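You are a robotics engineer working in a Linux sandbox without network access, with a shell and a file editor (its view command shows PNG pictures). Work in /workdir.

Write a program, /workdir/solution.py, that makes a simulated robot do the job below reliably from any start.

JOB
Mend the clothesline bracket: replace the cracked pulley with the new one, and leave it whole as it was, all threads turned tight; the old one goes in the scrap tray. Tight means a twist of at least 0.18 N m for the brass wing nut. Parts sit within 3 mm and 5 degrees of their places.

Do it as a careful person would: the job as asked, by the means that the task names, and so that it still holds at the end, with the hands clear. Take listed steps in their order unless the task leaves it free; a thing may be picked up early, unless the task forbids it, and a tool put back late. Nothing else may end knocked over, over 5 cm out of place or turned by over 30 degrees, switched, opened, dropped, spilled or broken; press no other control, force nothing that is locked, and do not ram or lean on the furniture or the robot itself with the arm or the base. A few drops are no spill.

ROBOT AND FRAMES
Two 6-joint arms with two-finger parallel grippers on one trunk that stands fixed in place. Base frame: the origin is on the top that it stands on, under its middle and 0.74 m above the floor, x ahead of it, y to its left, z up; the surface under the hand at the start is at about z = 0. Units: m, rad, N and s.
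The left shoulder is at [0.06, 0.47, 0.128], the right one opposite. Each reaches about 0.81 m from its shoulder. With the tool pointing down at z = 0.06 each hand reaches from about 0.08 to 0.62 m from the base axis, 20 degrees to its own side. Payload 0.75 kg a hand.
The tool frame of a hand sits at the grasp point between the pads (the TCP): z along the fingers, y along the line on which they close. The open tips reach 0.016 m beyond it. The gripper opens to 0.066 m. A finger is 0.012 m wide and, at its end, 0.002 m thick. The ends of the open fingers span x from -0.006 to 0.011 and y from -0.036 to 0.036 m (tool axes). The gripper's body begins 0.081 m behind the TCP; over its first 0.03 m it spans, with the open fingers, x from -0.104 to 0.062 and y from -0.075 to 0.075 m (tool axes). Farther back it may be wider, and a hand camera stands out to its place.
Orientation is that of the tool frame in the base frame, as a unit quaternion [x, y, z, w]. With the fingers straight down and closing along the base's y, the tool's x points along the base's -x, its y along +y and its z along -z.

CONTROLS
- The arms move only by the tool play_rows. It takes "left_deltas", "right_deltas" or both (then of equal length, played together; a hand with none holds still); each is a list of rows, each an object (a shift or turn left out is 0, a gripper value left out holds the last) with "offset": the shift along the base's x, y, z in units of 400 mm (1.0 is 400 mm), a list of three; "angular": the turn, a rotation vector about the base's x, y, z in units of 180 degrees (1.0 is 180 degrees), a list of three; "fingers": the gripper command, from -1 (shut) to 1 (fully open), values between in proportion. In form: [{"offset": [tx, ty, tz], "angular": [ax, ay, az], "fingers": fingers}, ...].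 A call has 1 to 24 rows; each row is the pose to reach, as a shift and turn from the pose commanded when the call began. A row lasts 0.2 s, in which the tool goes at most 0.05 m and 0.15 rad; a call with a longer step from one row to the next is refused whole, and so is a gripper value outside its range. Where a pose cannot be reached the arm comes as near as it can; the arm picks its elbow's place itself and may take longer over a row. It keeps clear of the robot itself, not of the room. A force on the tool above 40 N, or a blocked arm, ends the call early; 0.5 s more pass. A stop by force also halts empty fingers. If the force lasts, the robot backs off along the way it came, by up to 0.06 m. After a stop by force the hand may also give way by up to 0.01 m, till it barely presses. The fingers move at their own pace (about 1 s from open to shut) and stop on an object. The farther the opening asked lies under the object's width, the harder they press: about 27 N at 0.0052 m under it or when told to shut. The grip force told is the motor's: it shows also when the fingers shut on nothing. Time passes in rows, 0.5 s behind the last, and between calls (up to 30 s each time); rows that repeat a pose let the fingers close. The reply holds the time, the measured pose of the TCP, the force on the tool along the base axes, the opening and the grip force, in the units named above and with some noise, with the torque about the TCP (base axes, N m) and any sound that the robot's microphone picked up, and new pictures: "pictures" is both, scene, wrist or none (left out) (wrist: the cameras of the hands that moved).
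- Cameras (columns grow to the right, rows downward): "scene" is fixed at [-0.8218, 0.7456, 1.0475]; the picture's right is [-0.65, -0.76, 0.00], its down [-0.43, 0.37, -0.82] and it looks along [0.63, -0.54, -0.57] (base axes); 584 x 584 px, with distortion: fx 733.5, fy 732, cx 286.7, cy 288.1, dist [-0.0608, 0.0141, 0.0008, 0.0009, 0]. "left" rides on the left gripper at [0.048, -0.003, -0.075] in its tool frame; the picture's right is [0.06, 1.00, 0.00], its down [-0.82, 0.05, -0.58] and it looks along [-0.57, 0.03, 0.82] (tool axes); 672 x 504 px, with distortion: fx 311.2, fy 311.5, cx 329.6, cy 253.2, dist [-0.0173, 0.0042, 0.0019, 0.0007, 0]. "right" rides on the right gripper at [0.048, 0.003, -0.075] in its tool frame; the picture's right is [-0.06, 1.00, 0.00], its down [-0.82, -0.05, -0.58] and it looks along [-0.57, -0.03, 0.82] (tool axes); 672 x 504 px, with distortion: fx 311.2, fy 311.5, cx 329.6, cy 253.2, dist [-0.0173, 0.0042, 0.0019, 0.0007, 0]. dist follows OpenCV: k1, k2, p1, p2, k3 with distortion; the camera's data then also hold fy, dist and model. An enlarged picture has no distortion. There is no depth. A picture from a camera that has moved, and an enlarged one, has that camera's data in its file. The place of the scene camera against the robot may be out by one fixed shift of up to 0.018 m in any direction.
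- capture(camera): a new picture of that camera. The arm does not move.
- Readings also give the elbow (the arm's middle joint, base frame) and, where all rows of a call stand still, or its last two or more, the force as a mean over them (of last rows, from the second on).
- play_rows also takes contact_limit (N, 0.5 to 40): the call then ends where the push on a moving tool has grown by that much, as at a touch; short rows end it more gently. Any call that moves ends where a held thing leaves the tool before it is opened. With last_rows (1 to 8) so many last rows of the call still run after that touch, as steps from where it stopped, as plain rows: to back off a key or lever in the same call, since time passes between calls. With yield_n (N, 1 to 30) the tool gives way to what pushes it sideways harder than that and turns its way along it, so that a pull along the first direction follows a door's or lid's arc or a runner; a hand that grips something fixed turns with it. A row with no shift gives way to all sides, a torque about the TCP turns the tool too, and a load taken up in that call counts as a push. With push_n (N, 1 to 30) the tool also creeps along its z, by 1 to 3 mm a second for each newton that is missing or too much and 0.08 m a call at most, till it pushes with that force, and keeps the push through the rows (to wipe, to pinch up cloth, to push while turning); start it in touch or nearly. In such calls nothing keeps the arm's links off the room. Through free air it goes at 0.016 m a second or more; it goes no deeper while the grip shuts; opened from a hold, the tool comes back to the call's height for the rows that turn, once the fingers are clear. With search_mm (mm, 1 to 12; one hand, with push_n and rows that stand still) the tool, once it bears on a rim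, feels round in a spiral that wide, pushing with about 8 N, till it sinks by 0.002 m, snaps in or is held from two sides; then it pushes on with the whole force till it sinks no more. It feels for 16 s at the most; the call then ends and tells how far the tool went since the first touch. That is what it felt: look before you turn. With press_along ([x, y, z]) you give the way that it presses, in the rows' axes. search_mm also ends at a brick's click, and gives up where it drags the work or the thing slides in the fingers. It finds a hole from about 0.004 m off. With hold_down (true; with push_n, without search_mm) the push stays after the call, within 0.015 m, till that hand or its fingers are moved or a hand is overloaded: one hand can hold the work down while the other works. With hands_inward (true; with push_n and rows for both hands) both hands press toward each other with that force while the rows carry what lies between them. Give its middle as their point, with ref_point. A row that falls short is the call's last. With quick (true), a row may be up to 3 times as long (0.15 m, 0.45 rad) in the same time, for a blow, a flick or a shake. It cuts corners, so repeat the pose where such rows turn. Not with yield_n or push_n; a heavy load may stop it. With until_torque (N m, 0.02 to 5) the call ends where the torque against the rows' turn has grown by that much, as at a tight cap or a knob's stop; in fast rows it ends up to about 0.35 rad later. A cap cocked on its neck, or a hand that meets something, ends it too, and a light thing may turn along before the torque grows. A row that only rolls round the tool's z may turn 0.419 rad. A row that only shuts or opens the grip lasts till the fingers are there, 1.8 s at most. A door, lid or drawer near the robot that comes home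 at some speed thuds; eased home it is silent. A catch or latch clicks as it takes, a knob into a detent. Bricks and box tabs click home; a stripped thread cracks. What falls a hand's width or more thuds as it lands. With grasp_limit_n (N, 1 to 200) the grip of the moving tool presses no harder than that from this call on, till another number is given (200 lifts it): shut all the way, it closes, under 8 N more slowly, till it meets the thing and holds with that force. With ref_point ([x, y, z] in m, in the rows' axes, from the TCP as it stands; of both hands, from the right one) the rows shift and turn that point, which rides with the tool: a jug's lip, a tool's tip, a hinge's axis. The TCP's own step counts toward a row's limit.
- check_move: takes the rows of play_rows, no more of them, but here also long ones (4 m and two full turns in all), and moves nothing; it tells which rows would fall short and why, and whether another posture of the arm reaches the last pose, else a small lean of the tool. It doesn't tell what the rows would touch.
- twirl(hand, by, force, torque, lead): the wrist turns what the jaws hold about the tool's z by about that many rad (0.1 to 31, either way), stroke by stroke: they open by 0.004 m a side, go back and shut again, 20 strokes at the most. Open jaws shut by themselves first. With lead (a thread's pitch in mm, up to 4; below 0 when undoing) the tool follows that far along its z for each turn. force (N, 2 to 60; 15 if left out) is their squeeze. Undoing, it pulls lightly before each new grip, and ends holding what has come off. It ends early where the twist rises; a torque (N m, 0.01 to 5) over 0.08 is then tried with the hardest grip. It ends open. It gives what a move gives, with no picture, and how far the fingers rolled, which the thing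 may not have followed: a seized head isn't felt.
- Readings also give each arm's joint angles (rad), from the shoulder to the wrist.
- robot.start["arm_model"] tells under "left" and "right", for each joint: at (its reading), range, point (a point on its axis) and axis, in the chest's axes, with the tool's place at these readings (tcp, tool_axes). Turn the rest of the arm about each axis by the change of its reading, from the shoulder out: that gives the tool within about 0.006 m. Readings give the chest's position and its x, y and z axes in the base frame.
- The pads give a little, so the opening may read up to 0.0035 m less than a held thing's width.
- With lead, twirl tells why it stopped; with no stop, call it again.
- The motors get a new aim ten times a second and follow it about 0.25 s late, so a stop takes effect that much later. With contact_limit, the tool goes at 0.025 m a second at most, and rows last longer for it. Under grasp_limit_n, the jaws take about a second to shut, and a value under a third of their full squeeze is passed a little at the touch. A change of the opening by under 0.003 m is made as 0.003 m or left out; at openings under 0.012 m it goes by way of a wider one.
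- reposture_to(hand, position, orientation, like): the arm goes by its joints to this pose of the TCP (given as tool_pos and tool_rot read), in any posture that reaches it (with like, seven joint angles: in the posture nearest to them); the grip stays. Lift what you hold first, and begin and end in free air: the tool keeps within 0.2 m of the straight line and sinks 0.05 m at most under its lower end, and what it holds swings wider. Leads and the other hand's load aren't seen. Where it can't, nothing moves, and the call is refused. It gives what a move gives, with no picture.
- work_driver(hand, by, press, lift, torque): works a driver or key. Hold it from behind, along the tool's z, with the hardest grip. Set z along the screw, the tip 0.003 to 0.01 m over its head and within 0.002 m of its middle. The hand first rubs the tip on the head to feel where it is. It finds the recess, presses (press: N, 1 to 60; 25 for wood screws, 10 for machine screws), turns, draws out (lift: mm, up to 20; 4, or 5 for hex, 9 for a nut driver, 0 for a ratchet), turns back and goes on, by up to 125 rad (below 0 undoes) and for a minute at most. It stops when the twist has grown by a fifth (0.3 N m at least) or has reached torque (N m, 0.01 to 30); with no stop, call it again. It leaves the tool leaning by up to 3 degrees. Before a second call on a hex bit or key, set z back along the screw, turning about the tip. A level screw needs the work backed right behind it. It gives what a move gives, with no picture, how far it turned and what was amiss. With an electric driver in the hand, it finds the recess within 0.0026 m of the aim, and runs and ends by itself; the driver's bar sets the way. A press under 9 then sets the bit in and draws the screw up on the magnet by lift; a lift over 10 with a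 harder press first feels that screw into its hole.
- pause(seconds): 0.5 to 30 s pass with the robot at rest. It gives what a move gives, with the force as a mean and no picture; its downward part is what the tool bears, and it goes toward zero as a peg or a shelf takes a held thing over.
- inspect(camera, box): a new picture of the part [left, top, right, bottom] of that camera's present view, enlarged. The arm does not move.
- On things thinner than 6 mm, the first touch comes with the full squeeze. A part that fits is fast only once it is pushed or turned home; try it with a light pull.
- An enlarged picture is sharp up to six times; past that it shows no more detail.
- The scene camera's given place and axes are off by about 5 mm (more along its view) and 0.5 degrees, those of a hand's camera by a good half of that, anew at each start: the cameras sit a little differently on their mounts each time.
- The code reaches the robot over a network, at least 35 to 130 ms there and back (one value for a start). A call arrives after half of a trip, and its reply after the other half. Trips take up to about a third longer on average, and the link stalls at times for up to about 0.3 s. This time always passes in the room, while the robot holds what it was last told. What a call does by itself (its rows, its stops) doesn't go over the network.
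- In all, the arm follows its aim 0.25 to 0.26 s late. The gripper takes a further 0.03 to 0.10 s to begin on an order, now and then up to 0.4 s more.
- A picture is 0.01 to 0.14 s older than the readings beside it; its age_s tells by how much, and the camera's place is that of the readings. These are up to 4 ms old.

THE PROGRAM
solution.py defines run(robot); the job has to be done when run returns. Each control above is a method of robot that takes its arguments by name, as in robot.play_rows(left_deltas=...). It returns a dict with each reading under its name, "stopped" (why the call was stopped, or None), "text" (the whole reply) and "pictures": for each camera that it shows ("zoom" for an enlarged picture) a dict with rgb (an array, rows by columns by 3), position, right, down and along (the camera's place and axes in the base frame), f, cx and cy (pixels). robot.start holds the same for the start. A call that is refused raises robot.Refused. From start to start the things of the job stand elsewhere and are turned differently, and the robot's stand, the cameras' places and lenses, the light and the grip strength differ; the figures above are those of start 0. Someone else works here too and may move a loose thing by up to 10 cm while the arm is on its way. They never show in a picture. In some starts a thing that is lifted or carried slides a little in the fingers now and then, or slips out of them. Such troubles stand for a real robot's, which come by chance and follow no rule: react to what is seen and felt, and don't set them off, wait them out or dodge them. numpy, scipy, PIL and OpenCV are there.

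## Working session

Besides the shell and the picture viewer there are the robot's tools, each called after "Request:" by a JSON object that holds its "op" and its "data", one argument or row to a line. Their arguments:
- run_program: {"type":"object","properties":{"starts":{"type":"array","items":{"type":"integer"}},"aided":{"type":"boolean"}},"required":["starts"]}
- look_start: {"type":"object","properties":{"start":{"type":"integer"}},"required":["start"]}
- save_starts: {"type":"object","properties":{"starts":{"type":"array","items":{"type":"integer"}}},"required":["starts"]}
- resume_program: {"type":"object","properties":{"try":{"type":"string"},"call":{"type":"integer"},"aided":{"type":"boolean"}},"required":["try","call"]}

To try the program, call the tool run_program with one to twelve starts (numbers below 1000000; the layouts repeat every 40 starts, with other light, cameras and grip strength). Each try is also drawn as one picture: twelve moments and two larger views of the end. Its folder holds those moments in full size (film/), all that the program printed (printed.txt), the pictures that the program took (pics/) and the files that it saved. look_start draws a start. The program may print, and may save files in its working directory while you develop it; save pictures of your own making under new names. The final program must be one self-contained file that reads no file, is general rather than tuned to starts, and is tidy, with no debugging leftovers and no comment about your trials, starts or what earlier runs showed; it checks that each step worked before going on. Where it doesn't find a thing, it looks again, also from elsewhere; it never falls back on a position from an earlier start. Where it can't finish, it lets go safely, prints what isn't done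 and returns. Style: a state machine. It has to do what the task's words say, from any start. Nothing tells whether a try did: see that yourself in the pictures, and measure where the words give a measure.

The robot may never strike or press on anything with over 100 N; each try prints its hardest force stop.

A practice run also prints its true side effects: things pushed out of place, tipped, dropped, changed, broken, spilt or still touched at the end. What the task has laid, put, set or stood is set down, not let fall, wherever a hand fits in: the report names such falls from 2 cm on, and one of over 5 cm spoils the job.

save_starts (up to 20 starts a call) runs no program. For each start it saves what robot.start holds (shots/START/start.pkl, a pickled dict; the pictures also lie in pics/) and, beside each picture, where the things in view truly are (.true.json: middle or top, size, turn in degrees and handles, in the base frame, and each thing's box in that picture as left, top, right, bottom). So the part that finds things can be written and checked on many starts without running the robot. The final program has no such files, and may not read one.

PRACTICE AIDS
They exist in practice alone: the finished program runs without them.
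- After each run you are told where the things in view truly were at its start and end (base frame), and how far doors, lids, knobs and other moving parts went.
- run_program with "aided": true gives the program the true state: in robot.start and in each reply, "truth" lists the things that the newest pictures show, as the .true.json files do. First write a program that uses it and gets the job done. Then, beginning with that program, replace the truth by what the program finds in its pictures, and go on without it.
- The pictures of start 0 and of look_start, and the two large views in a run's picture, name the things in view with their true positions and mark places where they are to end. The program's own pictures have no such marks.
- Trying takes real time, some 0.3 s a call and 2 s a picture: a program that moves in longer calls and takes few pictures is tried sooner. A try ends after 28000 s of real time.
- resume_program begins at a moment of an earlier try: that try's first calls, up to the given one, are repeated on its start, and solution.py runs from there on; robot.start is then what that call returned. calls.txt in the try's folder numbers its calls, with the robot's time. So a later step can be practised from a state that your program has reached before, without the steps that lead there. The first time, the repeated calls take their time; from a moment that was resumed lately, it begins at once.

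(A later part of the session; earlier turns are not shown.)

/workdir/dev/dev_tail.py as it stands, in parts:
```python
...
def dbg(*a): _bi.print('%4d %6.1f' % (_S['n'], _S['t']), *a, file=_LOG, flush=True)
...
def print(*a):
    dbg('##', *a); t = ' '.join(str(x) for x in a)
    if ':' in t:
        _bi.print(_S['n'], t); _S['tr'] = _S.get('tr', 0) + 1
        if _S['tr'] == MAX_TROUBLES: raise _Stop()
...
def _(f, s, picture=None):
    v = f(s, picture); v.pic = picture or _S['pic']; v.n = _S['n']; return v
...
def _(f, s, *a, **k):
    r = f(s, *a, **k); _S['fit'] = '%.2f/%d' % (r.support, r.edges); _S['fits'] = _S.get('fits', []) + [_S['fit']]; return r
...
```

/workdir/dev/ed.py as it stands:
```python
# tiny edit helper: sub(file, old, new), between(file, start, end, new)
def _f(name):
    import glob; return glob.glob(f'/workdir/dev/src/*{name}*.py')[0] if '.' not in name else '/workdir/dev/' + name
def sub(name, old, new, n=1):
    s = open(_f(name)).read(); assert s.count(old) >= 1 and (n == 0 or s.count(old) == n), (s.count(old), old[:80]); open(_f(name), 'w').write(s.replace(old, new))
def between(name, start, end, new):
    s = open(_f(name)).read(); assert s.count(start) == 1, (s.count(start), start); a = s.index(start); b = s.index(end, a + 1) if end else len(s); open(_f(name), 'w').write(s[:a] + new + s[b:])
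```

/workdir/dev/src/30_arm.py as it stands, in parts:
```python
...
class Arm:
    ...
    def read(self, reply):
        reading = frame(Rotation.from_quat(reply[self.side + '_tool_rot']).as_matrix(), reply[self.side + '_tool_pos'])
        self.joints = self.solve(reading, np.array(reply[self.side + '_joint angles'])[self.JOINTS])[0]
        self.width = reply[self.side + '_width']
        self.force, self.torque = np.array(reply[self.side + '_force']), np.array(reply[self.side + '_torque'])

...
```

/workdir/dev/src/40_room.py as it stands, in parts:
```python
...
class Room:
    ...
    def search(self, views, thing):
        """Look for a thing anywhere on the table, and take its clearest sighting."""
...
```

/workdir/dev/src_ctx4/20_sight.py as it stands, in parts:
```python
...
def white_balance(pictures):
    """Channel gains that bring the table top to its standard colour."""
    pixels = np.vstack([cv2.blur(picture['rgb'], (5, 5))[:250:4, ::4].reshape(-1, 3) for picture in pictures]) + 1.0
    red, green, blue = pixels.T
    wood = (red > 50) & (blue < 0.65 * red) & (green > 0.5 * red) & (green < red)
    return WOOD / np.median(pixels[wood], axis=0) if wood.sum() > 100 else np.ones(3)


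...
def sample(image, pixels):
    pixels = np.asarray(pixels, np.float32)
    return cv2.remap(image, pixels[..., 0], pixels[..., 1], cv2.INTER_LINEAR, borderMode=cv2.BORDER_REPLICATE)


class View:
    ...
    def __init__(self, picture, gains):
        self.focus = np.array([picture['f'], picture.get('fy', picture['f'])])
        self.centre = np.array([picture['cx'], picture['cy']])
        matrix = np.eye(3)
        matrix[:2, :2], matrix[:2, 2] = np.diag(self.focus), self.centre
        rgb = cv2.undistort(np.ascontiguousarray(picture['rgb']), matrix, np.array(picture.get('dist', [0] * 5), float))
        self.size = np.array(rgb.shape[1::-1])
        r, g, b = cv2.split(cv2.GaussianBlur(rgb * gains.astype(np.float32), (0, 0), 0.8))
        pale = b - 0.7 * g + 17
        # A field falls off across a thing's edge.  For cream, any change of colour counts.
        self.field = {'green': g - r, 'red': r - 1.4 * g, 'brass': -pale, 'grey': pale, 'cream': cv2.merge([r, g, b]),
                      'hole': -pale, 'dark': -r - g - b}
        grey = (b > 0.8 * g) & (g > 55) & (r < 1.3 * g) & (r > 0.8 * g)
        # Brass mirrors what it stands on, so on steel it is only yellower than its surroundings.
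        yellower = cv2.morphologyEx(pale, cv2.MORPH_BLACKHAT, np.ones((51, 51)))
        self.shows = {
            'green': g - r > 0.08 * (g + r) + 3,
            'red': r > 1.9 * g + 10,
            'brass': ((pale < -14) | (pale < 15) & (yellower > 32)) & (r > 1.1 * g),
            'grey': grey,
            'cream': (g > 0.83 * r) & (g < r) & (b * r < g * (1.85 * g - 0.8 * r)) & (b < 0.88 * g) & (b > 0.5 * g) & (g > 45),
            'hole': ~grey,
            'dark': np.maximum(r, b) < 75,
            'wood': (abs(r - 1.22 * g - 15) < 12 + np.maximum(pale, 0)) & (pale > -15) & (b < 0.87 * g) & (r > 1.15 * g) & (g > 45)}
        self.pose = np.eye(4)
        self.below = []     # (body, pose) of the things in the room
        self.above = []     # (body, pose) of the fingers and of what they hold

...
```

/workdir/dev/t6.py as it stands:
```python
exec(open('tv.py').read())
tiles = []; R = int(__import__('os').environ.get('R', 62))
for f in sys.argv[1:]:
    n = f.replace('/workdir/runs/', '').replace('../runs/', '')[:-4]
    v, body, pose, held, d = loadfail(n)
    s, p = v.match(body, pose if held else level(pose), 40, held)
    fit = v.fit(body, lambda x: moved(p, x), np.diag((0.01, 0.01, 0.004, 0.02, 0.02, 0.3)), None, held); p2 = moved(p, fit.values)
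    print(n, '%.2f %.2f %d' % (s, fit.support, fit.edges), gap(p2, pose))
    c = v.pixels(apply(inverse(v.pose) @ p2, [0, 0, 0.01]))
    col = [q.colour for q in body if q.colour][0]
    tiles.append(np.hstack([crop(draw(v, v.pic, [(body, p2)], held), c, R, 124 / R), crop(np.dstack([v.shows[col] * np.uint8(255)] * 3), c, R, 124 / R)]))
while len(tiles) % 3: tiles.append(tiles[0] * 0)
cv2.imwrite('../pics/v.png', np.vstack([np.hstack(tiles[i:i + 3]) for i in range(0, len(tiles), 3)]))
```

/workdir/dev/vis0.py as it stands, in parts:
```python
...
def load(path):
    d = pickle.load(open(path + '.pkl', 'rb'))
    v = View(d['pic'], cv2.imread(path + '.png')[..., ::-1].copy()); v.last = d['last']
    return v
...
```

```bash
cd /workdir/runs; w() { awk -v a=$2 -v b=$3 '$1>=a && $1<=b' 025_start$1/dbg.txt | cut -c1-${4:-190}; }; w 53 740 900 200 | grep "twist\|follow" | sed 's/follow wing nut True//; s/TRUE.*err/err/' | cut -c1-130 | sed -n 18,75p; echo; w 53 2440 2467 200 | grep "twist\|follow" | cut -c1-100
```

```text
 799 1732.3    twist -3.22 Tz -0.08 F [0.3, -3.7, 3.7] w 0.0128 j7 -0.98
 800 1733.1    twist -0.06 Tz 0.22 F [-1.3, 3.9, 0.7] w 0.0128 j7 -1.02
 801 1733.9    twist -0.06 Tz 0.25 F [-0.6, -3.5, 4.1] w 0.0129 j7 -1.08
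 802 1734.8    twist -0.06 Tz 0.31 F [-1.1, 3.9, 0.0] w 0.0129 j7 -1.14
 803 1735.6    twist -0.06 Tz 0.26 F [-1.6, 3.0, 0.2] w 0.0131 j7 -1.19
 804 1736.4    twist -0.06 Tz 0.35 F [0.2, -2.9, 2.9] w 0.0133 j7 -1.25
 805 1737.2    twist -0.06 Tz 0.3 F [1.3, -5.9, 4.8] w 0.0134 j7 -1.31
 806 1738.0    twist -0.06 Tz 0.37 F [-0.7, 5.1, -0.6] w 0.0134 j7 -1.37
 812 1752.2    ['0.76/103', '0.76/104'] [154.6, 13.6, 87.4] y60 t1.4 d [0.0, 0.1, -0.4] tool [4.5, 0.5, 17.7] err [-0.5, -1.2, -1.
 817 1765.3    ['0.75/98', '0.74/97'] [154.7, 13.5, 88.2] y61 t1.6 d [0.2, -0.1, 0.8] tool [0.5, -1.9, 19.9] err [-0.4, -1.3, -0.3
 820 1772.7    ['0.82/106', '0.83/107'] [154.5, 13.1, 87.6] y61 t1.5 d [-0.3, -0.4, -0.7] tool [0.7, 1.4, 20.8] err [-0.6, -1.7, -
 822 1777.1    twist -0.67 Tz -0.06 F [0.3, -0.4, 1.4] w 0.0126 j7 -1.20
 823 1777.9    twist -0.06 Tz 0.28 F [-0.4, -3.0, 2.0] w 0.0128 j7 -1.23
 824 1778.7    twist -0.06 Tz 0.29 F [1.3, -5.2, 3.9] w 0.0129 j7 -1.30
 825 1779.5    twist -0.06 Tz 0.34 F [-0.6, 2.0, -0.2] w 0.0133 j7 -1.36
 831 1793.5    ['0.26/36', '0.26/36', '0.70/90'] [154.8, 13.6, 87.4] y59 t1.2 d [0.3, 0.5, -0.2] tool [-0.6, -0.7, 19.0] err [-0.3
 836 1806.9    ['0.77/102', '0.77/101'] [154.6, 13.4, 87.9] y60 t1.5 d [-0.2, -0.3, 0.5] tool [1.4, -2.0, 20.2] err [-0.5, -1.4, -
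 840 1818.0    ['0.81/103', '0.81/103'] [154.4, 13.1, 87.5] y60 t1.2 d [-0.2, -0.3, -0.4] tool [0.8, 0.7, 23.2] err [-0.7, -1.7, -
 842 1822.2    ['0.83/107', '0.83/107'] [154.4, 13.0, 87.5] y60 t1.2 d [-0.0, -0.1, -0.0] tool [1.8, 0.7, 20.3] err [-0.6, -1.7, -
 844 1826.7    twist -0.65 Tz -0.02 F [-0.2, -0.3, 0.8] w 0.0128 j7 -1.25
 845 1827.5    twist -0.06 Tz 0.33 F [-0.1, 1.1, 1.0] w 0.0128 j7 -1.29
 846 1828.3    twist -0.06 Tz 0.37 F [0.3, -1.5, 1.1] w 0.0129 j7 -1.34
 847 1829.2    twist -0.06 Tz 0.42 F [0.8, -4.7, 2.9] w 0.0133 j7 -1.41
 853 1843.1    ['0.28/38', '0.26/36', '0.73/94'] [154.6, 13.6, 87.6] y56 t1.4 d [0.1, 0.5, 0.1] tool [2.2, -0.6, 18.9] err [-0.5, 
 858 1856.5    ['0.81/108', '0.81/108'] [154.6, 13.2, 87.7] y58 t1.4 d [0.1, -0.4, 0.1] tool [0.3, -0.7, 18.8] err [-0.5, -1.5, -0
 862 1867.8    ['0.83/108', '0.84/109'] [154.5, 13.0, 87.3] y58 t1.3 d [-0.1, -0.2, -0.4] tool [1.5, 1.1, 20.4] err [-0.5, -1.7, -
 864 1872.3    twist -0.61 Tz -0.06 F [0.1, -1.0, 2.2] w 0.0126 j7 -1.27
 865 1873.2    twist -0.06 Tz 0.25 F [-0.4, -0.8, 0.1] w 0.0128 j7 -1.31
 866 1874.0    twist -0.06 Tz 0.28 F [0.6, -4.3, 4.3] w 0.0129 j7 -1.38
 872 1888.1    ['0.26/34', '0.28/37', '0.71/92'] [154.7, 13.7, 87.2] y56 t1.2 d [0.2, 0.6, -0.1] tool [-0.0, -0.0, 18.7] err [-0.3
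 877 1901.4    ['0.81/110', '0.81/110'] [154.5, 13.2, 87.8] y57 t1.0 d [-0.2, -0.5, 0.5] tool [-0.6, 0.3, 16.9] err [-0.4, -1.6, -
 881 1912.4    ['0.81/108', '0.81/108'] [154.5, 13.0, 87.1] y57 t1.2 d [-0.1, -0.2, -0.6] tool [1.4, 0.9, 21.2] err [-0.5, -1.8, -
 883 1916.8    twist -0.60 Tz -0.05 F [-0.3, -1.3, 1.1] w 0.0126 j7 -1.28
 884 1917.7    twist -0.06 Tz 0.26 F [-1.3, 4.9, -0.3] w 0.0128 j7 -1.32
 885 1918.5    twist -0.06 Tz 0.3 F [-0.1, -0.8, 2.6] w 0.0129 j7 -1.39
 889 1925.5    ['0.28/39', '0.28/39', '0.72/92'] [154.7, 13.6, 87.4] y56 t1.0 d [0.2, 0.7, 0.2] tool [1.0, -1.7, 19.7] err [-0.4, 
 894 1938.8    ['0.78/105', '0.78/105'] [154.6, 13.0, 87.6] y57 t1.2 d [-0.1, -0.6, 0.2] tool [0.1, -1.5, 19.6] err [-0.5, -1.8, -
 898 1949.8    ['0.79/103', '0.78/101'] [154.5, 12.8, 87.2] y57 t1.1 d [-0.1, -0.2, -0.4] tool [0.7, 1.5, 22.1] err [-0.6, -2.0, -

2441 5556.3   follow wing nut True ['0.30/41', '0.32/45', '0.73/95', '0.72/94'] [154.6, 20.8, 87.3] 
2446 5569.7   follow wing nut True ['0.85/116', '0.85/116'] [154.7, 20.6, 88.0] y51 t1.0 d [0.1, -0.
2448 5574.0   follow wing nut True ['0.83/111', '0.83/111'] [154.5, 20.0, 87.2] y51 t1.0 d [-0.2, -0
2450 5578.4    twist -0.49 Tz -0.04 F [0.1, -1.0, 1.8] w 0.0126 j7 -1.37
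2456 5592.5   follow wing nut True ['0.28/37', '0.30/41', '0.73/94', '0.73/94'] [154.6, 20.9, 87.2] 
2459 5598.9   follow wing nut True ['0.81/109', '0.81/109'] [154.6, 20.7, 87.6] y51 t0.9 d [-0.1, -0
2462 5606.4   follow wing nut True ['0.82/111', '0.82/111'] [154.6, 20.4, 87.4] y51 t1.0 d [0.0, -0.
2464 5610.9    twist -0.50 Tz -0.07 F [0.9, -2.3, 0.9] w 0.0124 j7 -1.35
2465 5611.7    twist -0.06 Tz 0.55 F [-0.1, -2.7, 4.2] w 0.0126 j7 -1.39
```

```bash
cd /workdir/runs; for s in 40 43 52 55 61 62 44 63 67; do echo -n "$s: "; awk '/## tighten/{printf "\n   "} /twist -0.06/{printf "%s ", $6} /twist -[1-3]/{if(p)printf "| "; p=0} /twist -0.06/{p=1}' 025_start$s/dbg.txt; echo; done; w() { awk -v a=$2 -v b=$3 '$1>=a && $1<=b' 025_start$1/dbg.txt | cut -c1-${4:-190}; }; echo 52; grep '##' 025_start52/dbg.txt | cut -c1-80; w 52 448 462 200 | grep -v route; w 52 880 922 200 | grep -v "route\|settle\|twist\|check"
```

```text
40: 
   0.28 0.3 0.34 0.34 0.39 0.4 0.38 0.47 0.52 0.56 
   | 
   
   
   
   0.29 0.33 0.32 0.34 0.35 0.44 0.5 0.55 
43: 
   0.22 0.26 0.32 0.37 0.39 0.41 0.53 0.55 
   | 0.26 0.34 0.3 0.27 0.31 0.39 0.46 0.5 0.53 
52: 
   0.26 0.29 0.3 0.32 0.36 0.44 0.46 0.51 0.57 
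   | 0.3 0.28 0.32 0.28 0.37 0.39 0.45 0.49 0.54 
55: 
   0.25 0.22 0.32 0.39 0.4 0.44 0.47 0.51 0.55 
   | 0.26 0.27 0.33 0.35 0.39 0.46 0.5 0.51 
61: 
   0.34 0.35 0.34 0.35 0.39 0.43 0.46 0.53 0.56 
   | 0.25 0.3 0.31 0.32 0.35 0.36 0.4 0.48 0.47 0.54 
62: 
   0.22 0.3 0.3 0.38 0.37 0.38 0.45 0.46 0.54 
   | 0.28 0.31 0.36 0.37 0.38 0.46 0.4 0.51 0.5 0.58 
44: 
   0.26 0.24 0.29 0.34 0.38 0.39 0.32 0.53 0.59 
   | 0.24 0.21 0.29 0.3 0.34 0.36 0.41 0.48 0.49 0.52 
63: 
   0.24 0.28 0.33 0.31 0.38 0.38 0.45 0.46 0.49 0.54 0.55 
   | 0.23 0.25 0.29 0.29 0.4 0.43 0.42 0.5 0.54 0.56 
67: 
   0.29 0.31 0.3 0.43 0.42 0.42 0.52 0.54 
   | 
   
   0.29 0.28 0.36 0.34 0.42 0.43 0.42 0.46 0.54 
52
  36   48.1 ## unscrew wing nut
 156  325.5 ## unscrew wing nut
 311  691.6 ## lay_aside keeper bar
 341  747.5 ## scrap cracked pulley
 384  817.5 ## mount new pulley
 434  927.9 ## mount keeper bar
 448  949.6 ## mount keeper bar
 455  951.5 ## mount: the keeper bar is not where it was
 458  959.8 ## find keeper bar
 462  964.3 ## mount keeper bar
 528 1137.0 ## mount wing nut
 572 1198.2 ## mount wing nut
 580 1202.7 ## mount wing nut
 647 1316.4 ## tighten wing nut
 755 1589.6 ## tighten wing nut
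 881 1920.6 ## inspect 
 903 1939.3 ## lay_aside wing nut
 922 1979.5 ## lay_aside: the right arm fell short: stopped in row 9 (right hand
 927 1984.3 ## recover: the right arm fell short: stopped in row 2 (right hand):
 932 1989.0 ## recover: the right arm fell short: stopped in row 2 (right hand):
 934 1991.9 ## recover: the wing nut slipped out of the fingers
 936 1994.3 ## recover: the right hand cannot reach [ 0.303 -0.013  0.19 ]
 448  949.6    shift [0.0, 0.0, 50.0] -> [-1.7, -0.1, 46.3] F [0.7, 0.2, -3.4] w 0.0499
 448  949.6 ## mount keeper bar
 451  949.6  plan put right 3.05 [299.6, -107.2, 96.0] y89 t0.0 [0. 0. 1.] 0.1s
 452  949.6  plan put right 3.36 [299.7, -102.6, 96.0] y-91 t0.0 [0. 0. 1.] 0.1s
 452  949.6  plan transfer right 0.04 [443.3, -238.3, 18.7] y88 t0.2 [0. 0. 1.] 0.3s
 455  951.5    align right False ['0.00/0'] [0.0, 0.0, 0.0] [0.0, 0.0, 0.0]
 455  951.5   follow keeper bar False ['0.61/112', '0.61/112', '0.51/98', '0.41/93', '0.41/93'] [443.3, -236.0, 0.7] y88 t0.2 d [0.0, 0.0, 0.0] tool [2.7, 3.8, 87.2] TRUE [440.0, -141.0, 5.0] y-91 t0 
 455  951.5   search keeper bar False ['0.00/0', '0.00/0', '0.00/0', '0.00/0', '0.62/112', '0.61/111'] [443.3, -236.0, 0.7] y88 t0.2 TRUE [440.0, -141.0, 5.0] y-91 t0 err [3.3, -95.0, 0.7]
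 455  951.5 ## mount: the keeper bar is not where it was
 458  959.8    shift [0.0, 0.0, 50.0] -> [0.8, 0.5, 45.9] F [0.9, 0.3, -3.0] w 0.066
 458  959.8 ## find keeper bar
 462  964.3    align right False ['0.00/0'] [0.0, 0.0, 0.0] [0.0, 0.0, 0.0]
 462  964.3   follow keeper bar True ['0.58/108', '0.57/107', '0.72/134'] [443.1, -170.3, 7.2] y89 t0.7 d [-0.2, 65.6, 6.5] tool [-5.6, 60.4, 198.0] TRUE [440.0, -141.0, 5.0] y-91 t0 err [3.0, -29.3, 
 462  964.3 ## mount keeper bar
 881 1920.6    shift [0.0, 0.0, 55.0] -> [-0.1, 0.7, 55.3] F [-3.0, -7.6, -2.8] w 0.0504
 881 1920.6 ## inspect 
 885 1923.2    align right True ['0.85/336'] [0.5, -4.4, -5.0] [-0.6, 0.8, -0.2]
 885 1923.2   follow wing nut True ['0.91/62', '0.91/62'] [297.6, -194.2, 84.5] y-129 t0.4 d [1.1, -0.4, -3.7] tool [7.7, -3.9, 130.0] TRUE [295.0, -195.0, 99.0] y52 t0 err [2.6, 0.7, -4.0]
 889 1927.0    align right True ['0.89/226'] [-0.8, 3.0, 5.2] [0.5, -0.3, 0.1]
 889 1927.0   follow wing nut True ['0.92/35', '0.18/8'] [304.3, -11.2, 84.5] y-128 t0.2 d [2.5, 3.5, -3.7] tool [-34.9, -2.8, 148.5] TRUE [295.0, -15.0, 99.0] y54 t0 err [9.3, 3.8, -4.0]
 893 1930.5    align right True ['0.90/342'] [-0.3, -3.3, -3.0] [-0.2, -0.1, -0.4]
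 893 1930.5   follow keeper bar True ['0.89/176'] [298.4, -104.9, 78.3] y88 t0.1 d [-0.0, -0.8, -0.9] tool [5.4, 0.1, 132.3] TRUE [294.0, -106.0, 83.0] y-90 t0 err [4.4, 1.1, 0.3]
 899 1937.8    align left False ['0.00/0'] [0.0, 0.0, 0.0] [0.0, 0.0, 0.0]
 899 1937.8   follow scrap tray True ['0.93/187', '0.93/187'] [333.3, 197.5, 3.1] y92 t0.9 d [-0.4, -2.1, -0.0] tool [-1.0, -2.5, 130.5] TRUE [330.0, 195.0, 14.0] y-86 t0 err [3.5, 2.4, 3.1]
 903 1939.3    align left False ['0.00/0'] [0.0, 0.0, 0.0] [0.0, 0.0, 0.0]
 903 1939.3   follow cracked pulley True ['1.00/79', '1.00/80'] [331.3, 195.3, 5.5] y160 t0.6 d [-4.1, -0.5, -0.6] tool [4.1, -0.4, 130.3] TRUE [327.0, 192.0, 13.0] y-16 t0 err [4.4, 3.3, 1.5]
 903 1939.3 ## lay_aside wing nut
 905 1939.3  plan transfer right 10.87 [305.8, -9.4, 104.0] y-128 t0.2 [0. 0. 1.] 0.1s
 910 1947.0    align right True ['0.94/170'] [0.3, 1.7, 4.0] [0.1, -0.3, -0.4]
 910 1947.0   follow wing nut True ['0.94/72', '0.94/72'] [302.5, -14.0, 85.6] y-128 t0.8 d [-1.8, -2.7, 1.1] tool [5.7, -1.3, 100.2] TRUE [295.0, -15.0, 99.0] y54 t0 err [7.6, 0.9, -2.9]
 913 1955.3    align right True ['0.96/219'] [0.0, 2.6, -0.3] [-0.3, 0.4, 0.5]
 913 1955.3   follow wing nut True ['0.87/101', '0.87/101'] [301.5, -14.4, 87.5] y-127 t1.1 d [-1.0, -0.4, 2.0] tool [2.2, -1.6, 45.7] TRUE [295.0, -15.0, 99.0] y54 t0 err [6.7, 0.5, -1.0]
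 916 1963.2    align right True ['0.94/239'] [-0.1, 1.1, -0.4] [-0.1, 0.1, 0.2]
 916 1963.2   follow wing nut True ['0.85/121', '0.85/121'] [301.3, -14.6, 88.4] y-128 t1.1 d [-0.2, -0.2, 0.8] tool [2.1, -1.1, 17.6] TRUE [295.0, -15.0, 99.0] y54 t0 err [6.5, 0.3, -0.1]
 920 1974.4    align right True ['0.95/235'] [0.1, 0.0, 0.2] [-0.0, -0.1, 0.0]
 920 1974.4   follow wing nut True ['0.85/123', '0.85/123'] [301.3, -14.6, 88.3] y-128 t1.2 d [0.0, 0.0, -0.1] tool [3.7, -0.3, 18.6] TRUE [295.0, -15.0, 99.0] y54 t0 err [6.5, 0.3, -0.2]
 922 1979.5    play right 9 {} [292.5, 1.1, 113.1] F [0.5, 1.2, 1.7] Tz 0.03 w 0.0053 ['stopped in row 9 (right hand): the force on the tool passed its limit at 40 N (the readings are from after the s
 922 1979.5 ## lay_aside: the right arm fell short: stopped in row 9 (right hand): the force on the tool passed its limit at 40 N (the readings are from after the stop); the commanded pose is now the 
```

```bash
cd /workdir/runs; w() { awk -v a=$2 -v b=$3 '$1>=a && $1<=b' 025_start$1/dbg.txt | cut -c1-${4:-190}; }; echo 65; w 65 368 380 330 | grep -v "align"; echo 63; w 63 384 397 330| grep -v "align"; echo 43; w 43 405 414 330| grep -v "align"; python3 - <<'EOF'
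import pickle,glob
d=pickle.load(open(glob.glob('/workdir/shots/*/start.pkl')[0],'rb'))
print(d['arm_model']['right']['range'], d['arm_model']['right']['at'], d['arm_model']['right']['point'])
EOF
```

```text
65
 369  746.9    settle 2 [148.9, -158.1, 105.6] y-93 t15.2 [-0.1, -0.8, 0.9] F [-0.1, 1.2, -0.7]
 370  746.9   follow cracked pulley True ['0.96/127', '0.95/127'] [147.2, -157.2, 60.1] y87 t1.0 d [-0.9, 0.1, -0.3] tool [9.5, 1.0, 44.9] TRUE [145.0, -155.0, 68.0] y-90 t0 err [2.1, -2.1, 1.1]
 372  755.2    settle 2 [147.0, -157.8, 79.3] y-93 t14.2 [-0.3, -0.7, -0.6] F [-0.6, -0.7, -1.4]
 373  755.2   follow cracked pulley True ['0.79/110', '0.78/109'] [146.8, -156.9, 59.7] y91 t0.5 d [-0.3, 0.3, -0.4] tool [3.6, -0.6, 18.5] TRUE [145.0, -155.0, 68.0] y-90 t0 err [1.8, -1.9, 0.7]
 375  760.6    shift [0.0, 0.0, 50.0] -> [0.2, -2.0, 43.7] F [1.4, 0.6, -4.1] w 0.0549
 376  760.6   hold cracked pulley True ['0.85/128'] [4.0, 0.0, 18.6] y177 t14.5 w 0.0549 at [146.3, -158.9, 104.0] y90 t1.0 TRUE [144.0, -156.0, 112.0] y-90 t1 err [2.3, -2.8, 1.0]
 377  760.6  plan put right 4.34 [180.0, 144.3, 23.0] y-89 t14.5 [0. 0. 1.] 0.4s
 378  760.6   route right [[147, -159, 128], [303, -13, 124], [180, 144, 120], [180, 144, 118]] 1.8s
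 380  767.8    play right 7 {} [177.5, 147.2, 112.9] F [-0.2, -4.7, -0.3] Tz 0.06 w 0.0549 ['right hand out of reach, approached as far as the arm can: row 7 (row 7: the arm is stretched; short by 0.004 m and 0.0 rad)']
 380  767.8 ## scrap: the right arm fell short: out of reach
63
 384  814.7  plan put right 9.28 [159.1, -23.4, 22.6] y-170 t1.2 [0. 0. 1.] 0.6s
 385  814.7   route right [[159, -43, 150], [159, -23, 150], [159, -23, 118]] 0.8s
 389  820.3   follow scrap tray True ['0.95/105', '0.95/105', '0.80/94'] [174.6, -13.2, 0.2] y34 t0.0 d [0.4, -0.8, 1.1] tool [-18.7, 7.8, 124.5] TRUE [170.0, -19.0, 14.0] y34 t0 err [4.6, 5.8, 0.2]
 390  820.3   hold cracked pulley True ['0.93/157'] [2.2, 0.0, 19.6] y-1 t1.0 w 0.0547 at [159.7, -22.4, 105.5] y-168 t2.0 TRUE [156.0, -28.0, 114.0] y6 t3 err [4.0, 5.7, 0.5]
 391  828.1    settle 1 [159.1, -23.4, 56.6] y-170 t1.0 [1.2, 0.5, 1.5] F [1.2, 5.3, 0.1]
 394  839.0    settle 3 [159.1, -23.4, 26.6] y-170 t1.0 [-9.3, 5.4, 4.4] F [-7.0, 7.2, 8.5]
 395  840.3    shift [-0.0, -0.0, -8.0] -> [0.2, 0.9, -1.5] F [-5.5, 5.2, 17.0] w 0.0547
 396  842.1    play right 2 {} [141.0, -22.1, 28.0] F [0.2, 3.2, -0.3] Tz 0.02 w 0.0655 ["right hand out of reach, approached as far as the arm can: row 1 (row 1: the arm can't take that pose from this posture; short by 0.0 m and 0.07 rad)"]
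 396  842.1 ## scrap: the right arm fell short: out of reach
43
 405  826.1    settle 3 [149.6, 56.9, 111.6] y-90 t0.1 [0.9, 0.3, -1.8] F [1.7, -3.3, -1.0]
 406  826.1   hold new pulley True ['0.89/132'] [2.7, 0.0, 19.6] y180 t0.1 w 0.0528 at [151.3, 54.6, 91.7] y90 t0.3 TRUE [157.0, 56.0, 99.0] y105 t2 err [-5.7, -1.4, 1.7]
 406  826.1    offset [1.7, 0.4, 32.7]
 409  837.6    settle 3 [149.6, 56.9, 111.6] y-90 t0.1 [-0.1, -0.5, 0.6] F [-0.1, -0.7, -1.5]
 410  837.6   hold new pulley True ['0.89/133'] [2.7, 0.0, 19.6] y179 t0.2 w 0.0528 at [149.9, 54.6, 92.7] y91 t0.4 TRUE [156.0, 56.0, 100.0] y105 t1 err [-6.0, -1.4, 1.7]
 410  837.6    offset [0.4, 0.4, 33.7]
 411  858.3    play left 2 {'push_n': 8, 'search_mm': 4} [149.5, 52.5, 77.2] F [7.2, -13.7, 8.1] Tz 0.0 w 0.0528 ['the left tool went since the first touch: [-0.0007, 0.001, -0.0002]']
 412  858.3   hold new pulley True ['0.93/159'] [2.6, 0.0, 19.4] y178 t0.9 w 0.0528 at [149.3, 51.5, 61.0] y91 t2.8 TRUE [155.0, 55.0, 68.0] y105 t1 err [-5.9, -3.1, 2.0]
 412  858.3    offset [-0.5, -2.4, 2.0]
 413  860.6    play left 2 {} [149.6, 52.3, 77.3] F [0.1, 2.2, 0.8] Tz -0.01 w 0.0659 ["left hand out of reach, approached as far as the arm can: row 1 (row 1: the arm can't take that pose from this posture; short by 0.0 m and 0.052 rad)"]
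 413  860.6 ## mount: the left arm fell short: out of reach
[[-3.05433, 3.05433], [-1.81514, 1.22173], [0.0, 0.0], [0.03491, 3.10669], [-3.05433, 3.05433], [-1.8326, 2.19911], [-3.05433, 3.05433]] [0.88139, 0.15132, 0.0, 1.28125, 0.00087, 1.73084, 0.87389] [[0.06, -0.47, -0.048], [0.06, -0.47, 0.0], [0.06, -0.47, 0.0], [0.1262, -0.3897, 0.2876], [0.2522, -0.2368, 0.3152], [0.3152, -0.1604, 0.329], [0.3137, -0.1621, 0.2243]]
```

```bash
cd /workdir/dev; cat > scan.py <<'EOF'
import sys, re, glob, numpy as np
# scan.py RUN : slides in the hand, things that moved, big errors, put costs
for f in sorted(glob.glob(f'/workdir/runs/{sys.argv[1]}_start*/dbg.txt')):
    out, last, state, true = [], None, '', {}
    for l in open(f):
        n = l.split()[0] if l.strip() else ''
        if '##' in l: state = l.split('##')[1].strip()[:14]; last = None
        m = re.search(r'hold (.*?) True .*?\] \[(.*?)\] y(\S+) t(\S+)', l)
        if m:
            p = np.array(eval(m[2])); t = float(m[4])
            if last is not None and (np.linalg.norm(p - last[0]) > 2.0 or abs(t - last[1]) > 5): out.append(f'slide@{n} {m[1][:6]} {(p - last[0]).round(1).tolist()} t{t - last[1]:.0f}')
            last = p, t
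        if re.search(r'(hold|follow) .* False', l): out.append(f"FAIL@{n} {l.split()[2]} {l.split()[3]}")
        m = re.search(r'(follow|search|hold) (.*?) (True|False) .*TRUE \[(.*?)\].*err \[(.*?)\]', l)
        if m:
            e = np.array(eval(m[5])); c = np.array(eval(m[4]))
            if m[3] == 'True' and np.linalg.norm(e) > 18: out.append(f'ERR@{n} {m[2][:6]} {e.round().tolist()}')
            if m[1] != 'hold' and m[2] != 'wing nut' and true.get(m[2]) is not None and np.linalg.norm(c - true[m[2]]) > 15: out.append(f'moved@{n} {m[2][:7]} {(c - true[m[2]]).round().tolist()}')
            true[m[2]] = c if m[1] != 'hold' else None
        m = re.search(r'settle \d .*? t\S+ \[(.*?)\] F \[(.*?)\]', l)
        if m and np.linalg.norm(eval(m[1])) > 4: out.append(f'bump@{n} {state} [{m[1]}]')
    print(f.split('/')[-2], '; '.join(out[:14]))
EOF
python3 scan.py 025; cd ../runs; for s in 40 43 52 53 55 61 62 44 63 67 66; do echo -n "$s: "; awk '/## scrap/{p=1} /## mount/{p=0} p&&/plan put/{c=$5" "$6} p&&/settle/{x=$0} END{print c}' 025_start$s/dbg.txt; done
```

```text
025_start40 slide@265 wing n [-0.2, -0.3, 2.1] t0; slide@294 keeper [-0.2, 0.0, 2.7] t-0; bump@327 scrap cracked  [-0.2, 1.6, -3.7]; slide@385 new pu [-0.5, 0.1, -4.3] t1
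025_start43 ERR@36 new pu [74.0, 230.0, -59.0]; FAIL@286 hold wing; moved@388 new pul [80.0, 227.0, -59.0]; slide@458 keeper [-0.9, 0.0, 0.3] t7; slide@460 keeper [1.0, 0.0, -0.5] t-6
025_start44 moved@444 new pul [-2.0, 0.0, -15.0]
025_start52 bump@290 unscrew wing n [-0.8, -2.2, -3.6]; ERR@311 wing n [2.0, 19.0, 0.0]; bump@362 scrap cracked  [1.2, 0.0, 4.9]; ERR@447 keeper [3.0, -95.0, 1.0]; moved@447 keeper  [24.0, 55.0, 0.0]; FAIL@455 follow keeper; ERR@462 keeper [3.0, -29.0, 7.0]; ERR@469 keeper [4.0, -29.0, 3.0]; ERR@471 keeper [5.0, -31.0, 1.0]; ERR@473 keeper [5.0, -31.0, 0.0]; ERR@476 keeper [4.0, -32.0, 1.0]; ERR@481 keeper [5.0, -25.0, 2.0]; ERR@485 keeper [5.0, -25.0, 2.0]; ERR@487 keeper [5.0, -25.0, 2.0]
025_start53 FAIL@291 hold wing; bump@378 scrap cracked  [4.1, -2.7, 1.0]; bump@726 tighten wing n [3.3, 2.4, -2.2]
025_start55 
025_start61 FAIL@381 follow new; moved@381 new pul [59.0, -7.0, 0.0]; bump@768 tighten wing n [-19.5, 2.1, -5.0]
025_start62 ERR@36 new pu [9.0, 16.0, 0.0]; FAIL@151 hold wing; FAIL@300 hold wing; bump@378 scrap cracked  [-4.8, 0.2, 1.7]; FAIL@498 hold wing; FAIL@550 hold wing
025_start63 bump@394 scrap cracked  [-9.3, 5.4, 4.4]; bump@436 scrap cracked  [11.8, -3.8, -5.5]; slide@576 keeper [-0.8, 0.0, -0.5] t6; slide@578 keeper [0.6, 0.0, -0.1] t-6
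025_start65 
025_start66 FAIL@160 hold wing; FAIL@287 hold wing; slide@318 keeper [-0.0, 0.0, 2.5] t-0; FAIL@436 follow new; FAIL@443 follow new; FAIL@447 follow new; FAIL@466 follow new; FAIL@473 follow new; FAIL@477 follow new; FAIL@495 follow new; FAIL@502 follow new; FAIL@506 follow new; FAIL@525 follow new; FAIL@532 follow new
025_start67 FAIL@151 hold wing; slide@417 new pu [-1.0, 0.1, -2.1] t4
40: left 1.74
43: right 1.82
52: left 1.78
53: left 18.12
55: right 1.73
61: left 1.70
62: left 14.65
44: right 1.68
63: right 6.38
67: left 1.66
66: right 1.90
```

```bash
cd /workdir/runs; for s in 40 43 52 53 55 61 62 44 63 67; do echo "$s: "; awk '/## mount wing/{p=1; printf "\n  "} /## tighten/{p=0} p&&/settle/{printf "s"} p&&/ shift \[[-0. ,]*-1[0-9]\./{printf "D"} p&&/offset/{printf "(%.1f %.1f %.0f)", substr($4,2), $5, $6} p&&/push_n/{printf "P"}' 025_start$s/dbg.txt | grep '('; done
```

```text
40: 
  ss(4.2 1.0 45)s(-0.3 -1.7 20)s(-0.7 -1.5 21)s(-0.5 -1.2 21)s(-0.0 -1.2 20)D(1.2 0.8 14)(0.7 0.4 13)(0.4 0.2 13)(-0.6 -0.1 12)P(-0.8 -0.3 10)P(-1.0 0.2 8)
  ss(-0.5 2.7 43)s(0.4 -0.6 18)(0.7 0.2 13)(0.5 0.1 12)P(0.4 -0.4 10)P(0.3 -0.8 7)
43: 
  ss(1.1 -0.5 41)s(0.5 1.4 21)s(0.9 0.1 20)D(1.4 -1.1 16)(1.6 -1.6 16)(1.8 -1.6 16)(1.4 -1.0 16)(-1.2 0.1 14)(-1.3 0.1 13)(-1.3 0.0 13)s(1.4 2.1 19)s(0.4 1.7 21)s(1.9 0.3 22)s(0.4 0.9 21)D(0.9 -0.6 16)(0.5 -0.7 15)(-0.0 -0.7 14)(-0.7 -0.1 12)P(-0.8 -0.1 10)P(-1.1 -0.3 7)
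  sss(1.8 0.5 44)s(0.1 0.0 20)D(1.1 3.5 17)(0.8 1.6 15)(-0.5 -0.9 11)P(-0.6 -0.8 9)
52: 
  ss(-4.5 0.8 40)s(-2.2 0.1 20)s(-0.4 0.6 20)D(-0.5 1.4 14)(-1.2 0.7 13)(-1.0 0.6 13)(0.2 -0.2 12)(0.2 -0.2 12)P(0.6 0.6 11)P(0.5 0.9 8)
  ss(-1.7 2.3 50)s(-1.6 1.6 18)s(-2.4 -1.0 20)s(-2.1 -1.1 21)s(-1.1 0.0 20)D(-0.8 0.9 12)P(-0.4 0.9 12)P(-0.3 0.5 10)s(-1.0 0.4 19)s(-1.8 0.1 20)s(-1.3 0.4 21)s(-2.2 -0.7 19)D(-1.3 1.6 15)(-1.4 1.1 13)(-1.0 0.6 12)P(-0.4 -0.1 8)
53: 
  ss(1.9 -3.2 48)s(-1.5 2.4 20)s(-1.6 1.7 22)s(-1.4 0.9 20)s(-1.7 1.3 21)D(-0.5 -0.9 13)(-0.6 -0.6 12)P(-0.5 -0.0 10)
  ss(6.5 3.0 48)s(-0.5 1.2 19)s(-0.5 -0.5 20)D(-0.2 -1.7 14)(-0.4 0.3 11)P(-0.4 0.8 9)
55: 
  ss(3.7 -3.0 45)s(0.2 -0.6 20)D(2.2 -3.6 14)s(-0.1 -1.6 20)s(-0.3 -1.4 20)s(-0.4 -1.6 21)s(-0.1 -1.7 21)D(0.7 -2.2 14)(-0.1 -1.1 13)(-0.6 0.0 11)P(-0.6 0.1 9)
  ss(-3.8 0.1 43)s(0.2 -0.1 17)(0.3 -0.3 12)(-0.0 -0.4 12)P(-0.4 -0.5 12)P(-0.8 -0.2 8)
61: 
  ss(7.3 4.9 48)s(1.0 1.7 20)s(0.3 1.9 21)s(0.9 1.4 20)s(1.6 1.2 21)D(2.6 2.7 15)(2.6 2.8 15)(-0.6 -0.5 12)P(-0.6 -0.4 11)P(-0.7 -0.5 9)
  ss(-3.3 3.6 42)s(1.8 0.3 19)s(0.5 2.2 21)s(1.7 2.2 21)s(1.8 1.2 20)D(2.6 3.0 14)(2.1 1.6 14)(1.2 -0.6 14)(-0.5 -0.9 13)(-0.9 -1.1 13)(-0.9 -1.2 13)(-1.0 -1.1 13)s(1.6 3.4 22)s(1.3 1.5 20)s(2.4 2.7 21)s(2.2 0.5 19)D(2.9 2.6 14)(2.5 1.4 13)(1.3 -0.8 13)(1.1 -1.0 13)(-1.7 -1.0 13)(-1.9 -0.8 13)(-1.9 -0.8 13)s(1.8 1.3 21)s(1.4 1.9 20)s(1.8 1.6 20)s(1.7 2.8 20)D(2.2 4.0 14)s(0.2 -0.3 20)P(-0.8 0.4 6)
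62: 
  ss(1.7 2.0 47)s(-3.2 0.2 21)s(-1.8 0.3 20)s(-2.1 1.5 21)s(-2.5 1.1 20)D(-2.1 -1.3 15)(-2.0 -1.3 15)(-1.7 -1.4 15)(-1.2 -1.5 15)(1.0 0.3 12)P(1.0 0.4 10)P(1.0 0.3 9)
  ss(2.2 -0.5 46)s(-1.2 0.4 20)s(-2.1 2.8 23)s(-1.0 0.6 20)s(-1.2 1.8 22)D(-0.7 3.4 15)(-0.6 3.5 15)(0.3 -0.6 13)(0.4 -0.7 12)P(0.5 -0.6 11)P(0.5 -0.5 9)
44: 
  ss(3.9 -1.9 46)s(2.3 2.1 21)s(0.6 0.8 20)D(0.6 -0.7 14)(0.5 -0.1 13)(0.4 0.3 12)P(0.3 0.3 10)P(0.5 -0.3 7)
  ss(6.0 1.5 45)s(-1.2 -1.4 19)s(-1.2 -2.1 21)s(0.2 -1.6 20)s(-0.5 -0.8 22)D(-0.5 0.4 15)(-0.5 -0.6 13)(-0.1 -0.8 13)(0.0 -0.8 12)P(0.8 0.5 11)P(0.9 0.5 8)
63: 
  ss(7.8 2.3 41)s(1.0 -0.0 21)s(1.2 0.8 21)s(2.7 0.4 21)s(0.5 0.4 21)D(0.7 2.6 15)(0.6 2.1 14)(0.7 -0.6 11)P(0.7 -0.6 10)P(1.3 -0.2 8)
  ss(3.0 -1.2 45)s(2.6 0.2 20)s(2.0 -0.5 21)s(2.1 0.2 20)s(2.0 -0.2 20)D(2.1 -1.5 15)(1.3 0.3 12)P(1.3 0.0 10)P(1.1 0.4 8)
67: 
  ss(-1.0 -0.2 40)s(-0.8 -0.9 21)s(-1.0 -0.4 21)s(-0.9 -1.5 21)s(-0.7 -0.7 21)D(0.7 2.1 14)(0.0 0.2 12)P(-0.1 0.1 10)P(0.2 0.3 8)
  ss(-0.4 -2.4 46)s(-2.2 -1.0 20)s(-0.7 -0.3 20)D(-0.5 1.0 14)(-0.0 0.7 14)(0.5 -0.6 12)P(0.4 -0.6 10)P(0.9 0.1 6)
```

```bash
cd /workdir/dev; R=62 python3 t6.py ../runs/025_start43/v0286*FAIL.pkl ../runs/025_start53/v0291*FAIL.pkl ../runs/025_start62/v0151*FAIL.pkl ../runs/025_start62/v0300*FAIL.pkl ../runs/025_start62/v0498*FAIL.pkl ../runs/025_start62/v0550*FAIL.pkl ../runs/025_start66/v0160*FAIL.pkl ../runs/025_start66/v0287*FAIL.pkl ../runs/025_start67/v0151*FAIL.pkl; grep -h "hold wing nut False" ../runs/025_start*/dbg.txt | cut -c1-150
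```

```text
025_start43/v0286_hold_FAIL 0.45 0.58 70 [ 0.     -0.0004  0.0009 -0.0055  0.0086  0.0006]
025_start53/v0291_hold_FAIL 0.52 0.65 75 [ 0.0002 -0.0003  0.0009 -0.0101  0.0036  0.0097]
025_start62/v0151_hold_FAIL 0.50 0.66 82 [-0.     -0.0001  0.0002 -0.0024 -0.001  -0.0004]
025_start62/v0300_hold_FAIL 0.42 0.52 63 [ 0.0001 -0.0001  0.0004 -0.002  -0.0007 -0.0035]
025_start62/v0498_hold_FAIL 0.49 0.65 81 [-0.0009 -0.001   0.0002 -0.006   0.0013 -0.0042]
025_start62/v0550_hold_FAIL 0.49 0.66 80 [ 0.0011  0.      0.0003 -0.002   0.0045  0.0027]
025_start66/v0160_hold_FAIL 0.49 0.69 86 [-0.     -0.0002  0.0003 -0.0069  0.0001  0.0011]
025_start66/v0287_hold_FAIL 0.49 0.65 81 [-0.     -0.0001  0.0002  0.0037  0.0007 -0.005 ]
025_start67/v0151_hold_FAIL 0.51 0.60 68 [ 0.0004  0.0002  0.0003  0.0103 -0.0202 -0.0162]
 286  622.8   hold wing nut False ['0.51/56', '0.52/56', '0.50/55', '0.25/32', '0.18/21'] [0.7, 0.0, 19.4] y-158 t1.7 w 0.0125 at [292.4, -88.3, 58.8]
 291  658.4   hold wing nut False ['0.64/74', '0.63/73', '0.64/75', '0.07/8', '0.20/25'] [1.7, 0.4, 19.7] y-158 t0.8 w 0.0126 at [317.7, 92.5, 59.7] y
 151  314.5   hold wing nut False ['0.56/60', '0.44/52', '0.42/50', '0.45/53', '0.52/53'] [3.2, 0.0, 19.0] y-180 t0.2 w 0.0133 at [276.6, 151.9, 54.6]
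 300  657.6   hold wing nut False ['0.47/52', '0.45/50', '0.53/63', '0.30/37', '0.24/27'] [1.9, 0.1, 19.9] y21 t1.8 w 0.0125 at [294.3, -87.2, 55.1] y
 498 1014.1   hold wing nut False ['0.50/53', '0.44/51', '0.59/70', '0.40/48', '0.54/60'] [1.6, -1.0, 19.1] y-180 t0.3 w 0.0133 at [275.0, 148.9, 41.7
 550 1103.6   hold wing nut False ['0.58/60', '0.45/51', '0.55/58', '0.40/46', '0.39/36'] [2.7, -1.3, 19.2] y180 t0.6 w 0.0133 at [287.7, -94.5, 42.3]
 160  326.7   hold wing nut False ['0.57/65', '0.45/54', '0.44/53', '0.39/47', '0.64/77'] [2.5, -0.0, 19.5] y-179 t0.4 w 0.0132 at [255.7, 160.7, 54.8
 287  603.9   hold wing nut False ['0.62/73', '0.60/68', '0.62/74', '0.33/46', '0.34/40'] [3.6, 0.1, 20.7] y-158 t2.0 w 0.0124 at [253.1, -90.6, 57.3]
 151  307.0   hold wing nut False ['0.60/69', '0.29/41', '0.60/68', '0.19/23', '0.20/18'] [3.1, 0.4, 19.7] y21 t1.0 w 0.0124 at [78.6, -175.7, 55.2] y
```

View /workdir/pics/v.png

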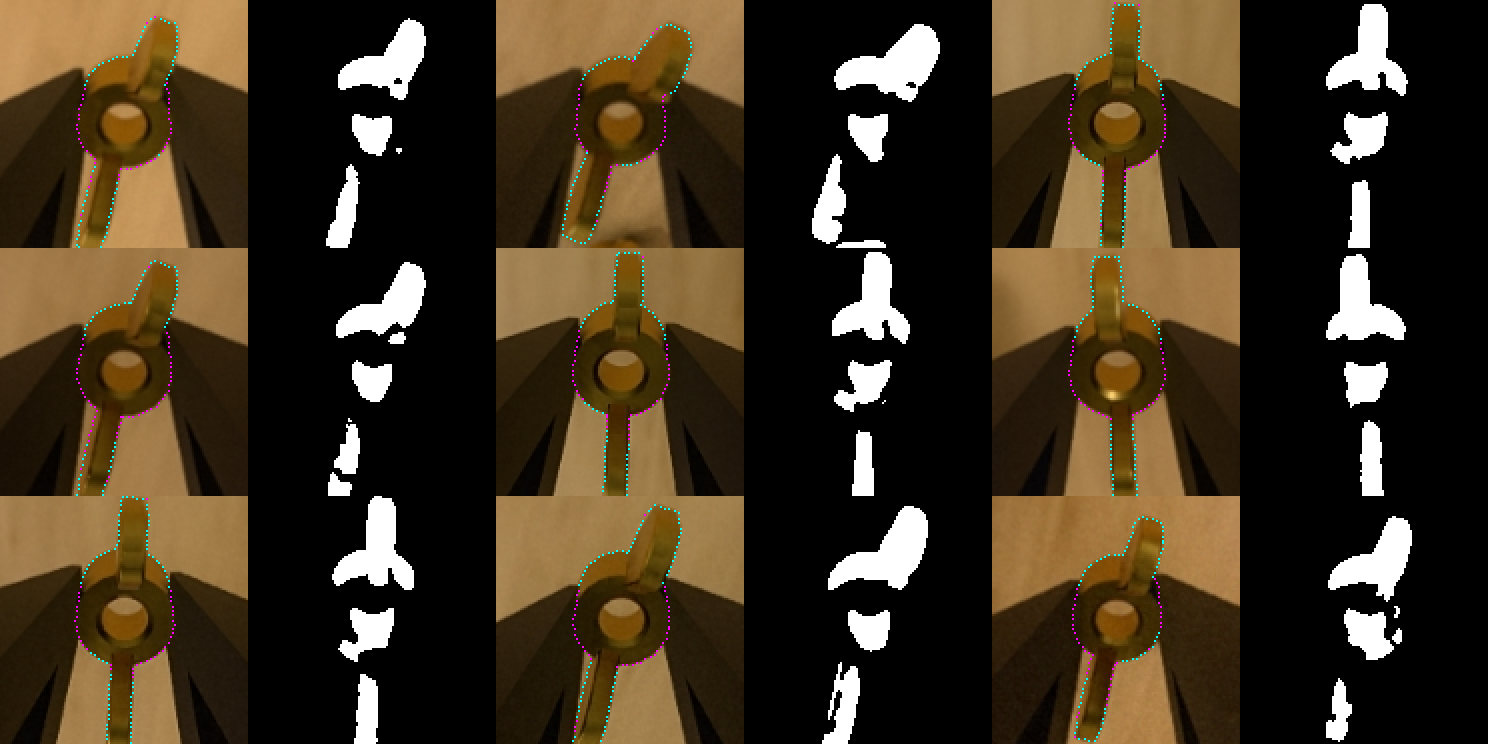

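```bash
cd /workdir/dev; cat > e3.py <<'EOF'
from ed import *
sub('sight', "'brass': ((pale < -14) | (pale < 15) & (yellower > 32)) & (r > 1.1 * g),", "'brass': ((pale < -14) | (pale < 15) & (yellower > 32) | (b < 0.4 * g - 5)) & (r > 1.1 * g),")
EOF
python3 e3.py; R=90 python3 t6.py ../runs/025_start43/v0286*FAIL.pkl ../runs/025_start53/v0291*FAIL.pkl ../runs/025_start62/v0151*FAIL.pkl ../runs/025_start62/v0300*FAIL.pkl ../runs/025_start62/v0498*FAIL.pkl ../runs/025_start62/v0550*FAIL.pkl ../runs/025_start66/v0160*FAIL.pkl ../runs/025_start66/v0287*FAIL.pkl ../runs/025_start67/v0151*FAIL.pkl
cat > t7.py <<'EOF'
exec(open('tv.py').read())
# share of the new dark-brass rule among pixels that the old rule left out, over many pictures
import random
fs = sorted(glob.glob('/workdir/runs/025_start*/pics/*_[lr]*.png')); random.seed(1); fs = random.sample(fs, 60); res = []
for f in fs:
    run = f.split('/pics')[0]; side = f.split('_')[-1][:-4]
    first = sorted(glob.glob(f'{run}/pics/*_{side}.png'))[:5]
    g0 = white_balance([{'rgb': cv2.imread(x)[..., ::-1]} for x in first])
    im = cv2.imread(f)[..., ::-1]; r, g, b = cv2.split(cv2.GaussianBlur(im * g0.astype(np.float32), (0, 0), 0.8)); pale = b - 0.7 * g + 17
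    new = (b < 0.4 * g - 5) & (r > 1.1 * g) & ~(pale < -14); res.append((new.sum(), f, new, im))
res.sort(key=lambda x: -x[0]); print([x[0] for x in res[:30]])
t = []
for n, f, new, im in res[:6]:
    im = im[..., ::-1].copy(); im[new] = (255, 0, 255); t.append(cv2.resize(im, None, fx=.6, fy=.6))
cv2.imwrite('../pics/w.png', np.vstack([np.hstack(t[:3]), np.hstack(t[3:])]))
EOF
python3 t7.py
```

```text
025_start43/v0286_hold_FAIL 0.71 0.81 96 [ 0.0001 -0.0003  0.0006 -0.0034  0.0015 -0.0024]
025_start53/v0291_hold_FAIL 0.73 0.73 86 [ 0.0002 -0.0002  0.0005 -0.0058 -0.0003  0.0086]
025_start62/v0151_hold_FAIL 0.72 0.82 102 [ 0.     -0.0001  0.0002 -0.0023 -0.0018 -0.0006]
025_start62/v0300_hold_FAIL 0.75 0.85 104 [ 0.0001  0.      0.0001  0.0023 -0.0056 -0.0052]
025_start62/v0498_hold_FAIL 0.73 0.85 106 [-0.001  -0.001   0.0002 -0.0062  0.0006 -0.004 ]
025_start62/v0550_hold_FAIL 0.75 0.86 104 [ 0.0011  0.0001  0.0003 -0.001   0.0051  0.0029]
025_start66/v0160_hold_FAIL 0.76 0.88 111 [-0.     -0.0002  0.0003 -0.0079  0.      0.0011]
025_start66/v0287_hold_FAIL 0.71 0.80 100 [ 0.     -0.0001  0.0002  0.0059 -0.     -0.007 ]
025_start67/v0151_hold_FAIL 0.77 0.81 91 [ 0.0004  0.0002  0.0002  0.0102 -0.0207 -0.0149]
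[np.int64(34931), np.int64(24790), np.int64(18020), np.int64(16960), np.int64(16124), np.int64(14976), np.int64(14689), np.int64(13364), np.int64(11623), np.int64(11018), np.int64(10875), np.int64(10724), np.int64(8756), np.int64(8423), np.int64(7708), np.int64(6946), np.int64(6775), np.int64(6666), np.int64(5825), np.int64(5408), np.int64(5352), np.int64(5053), np.int64(4968), np.int64(4775), np.int64(4725), np.int64(4571), np.int64(4485), np.int64(4485), np.int64(4232), np.int64(3963)]
```

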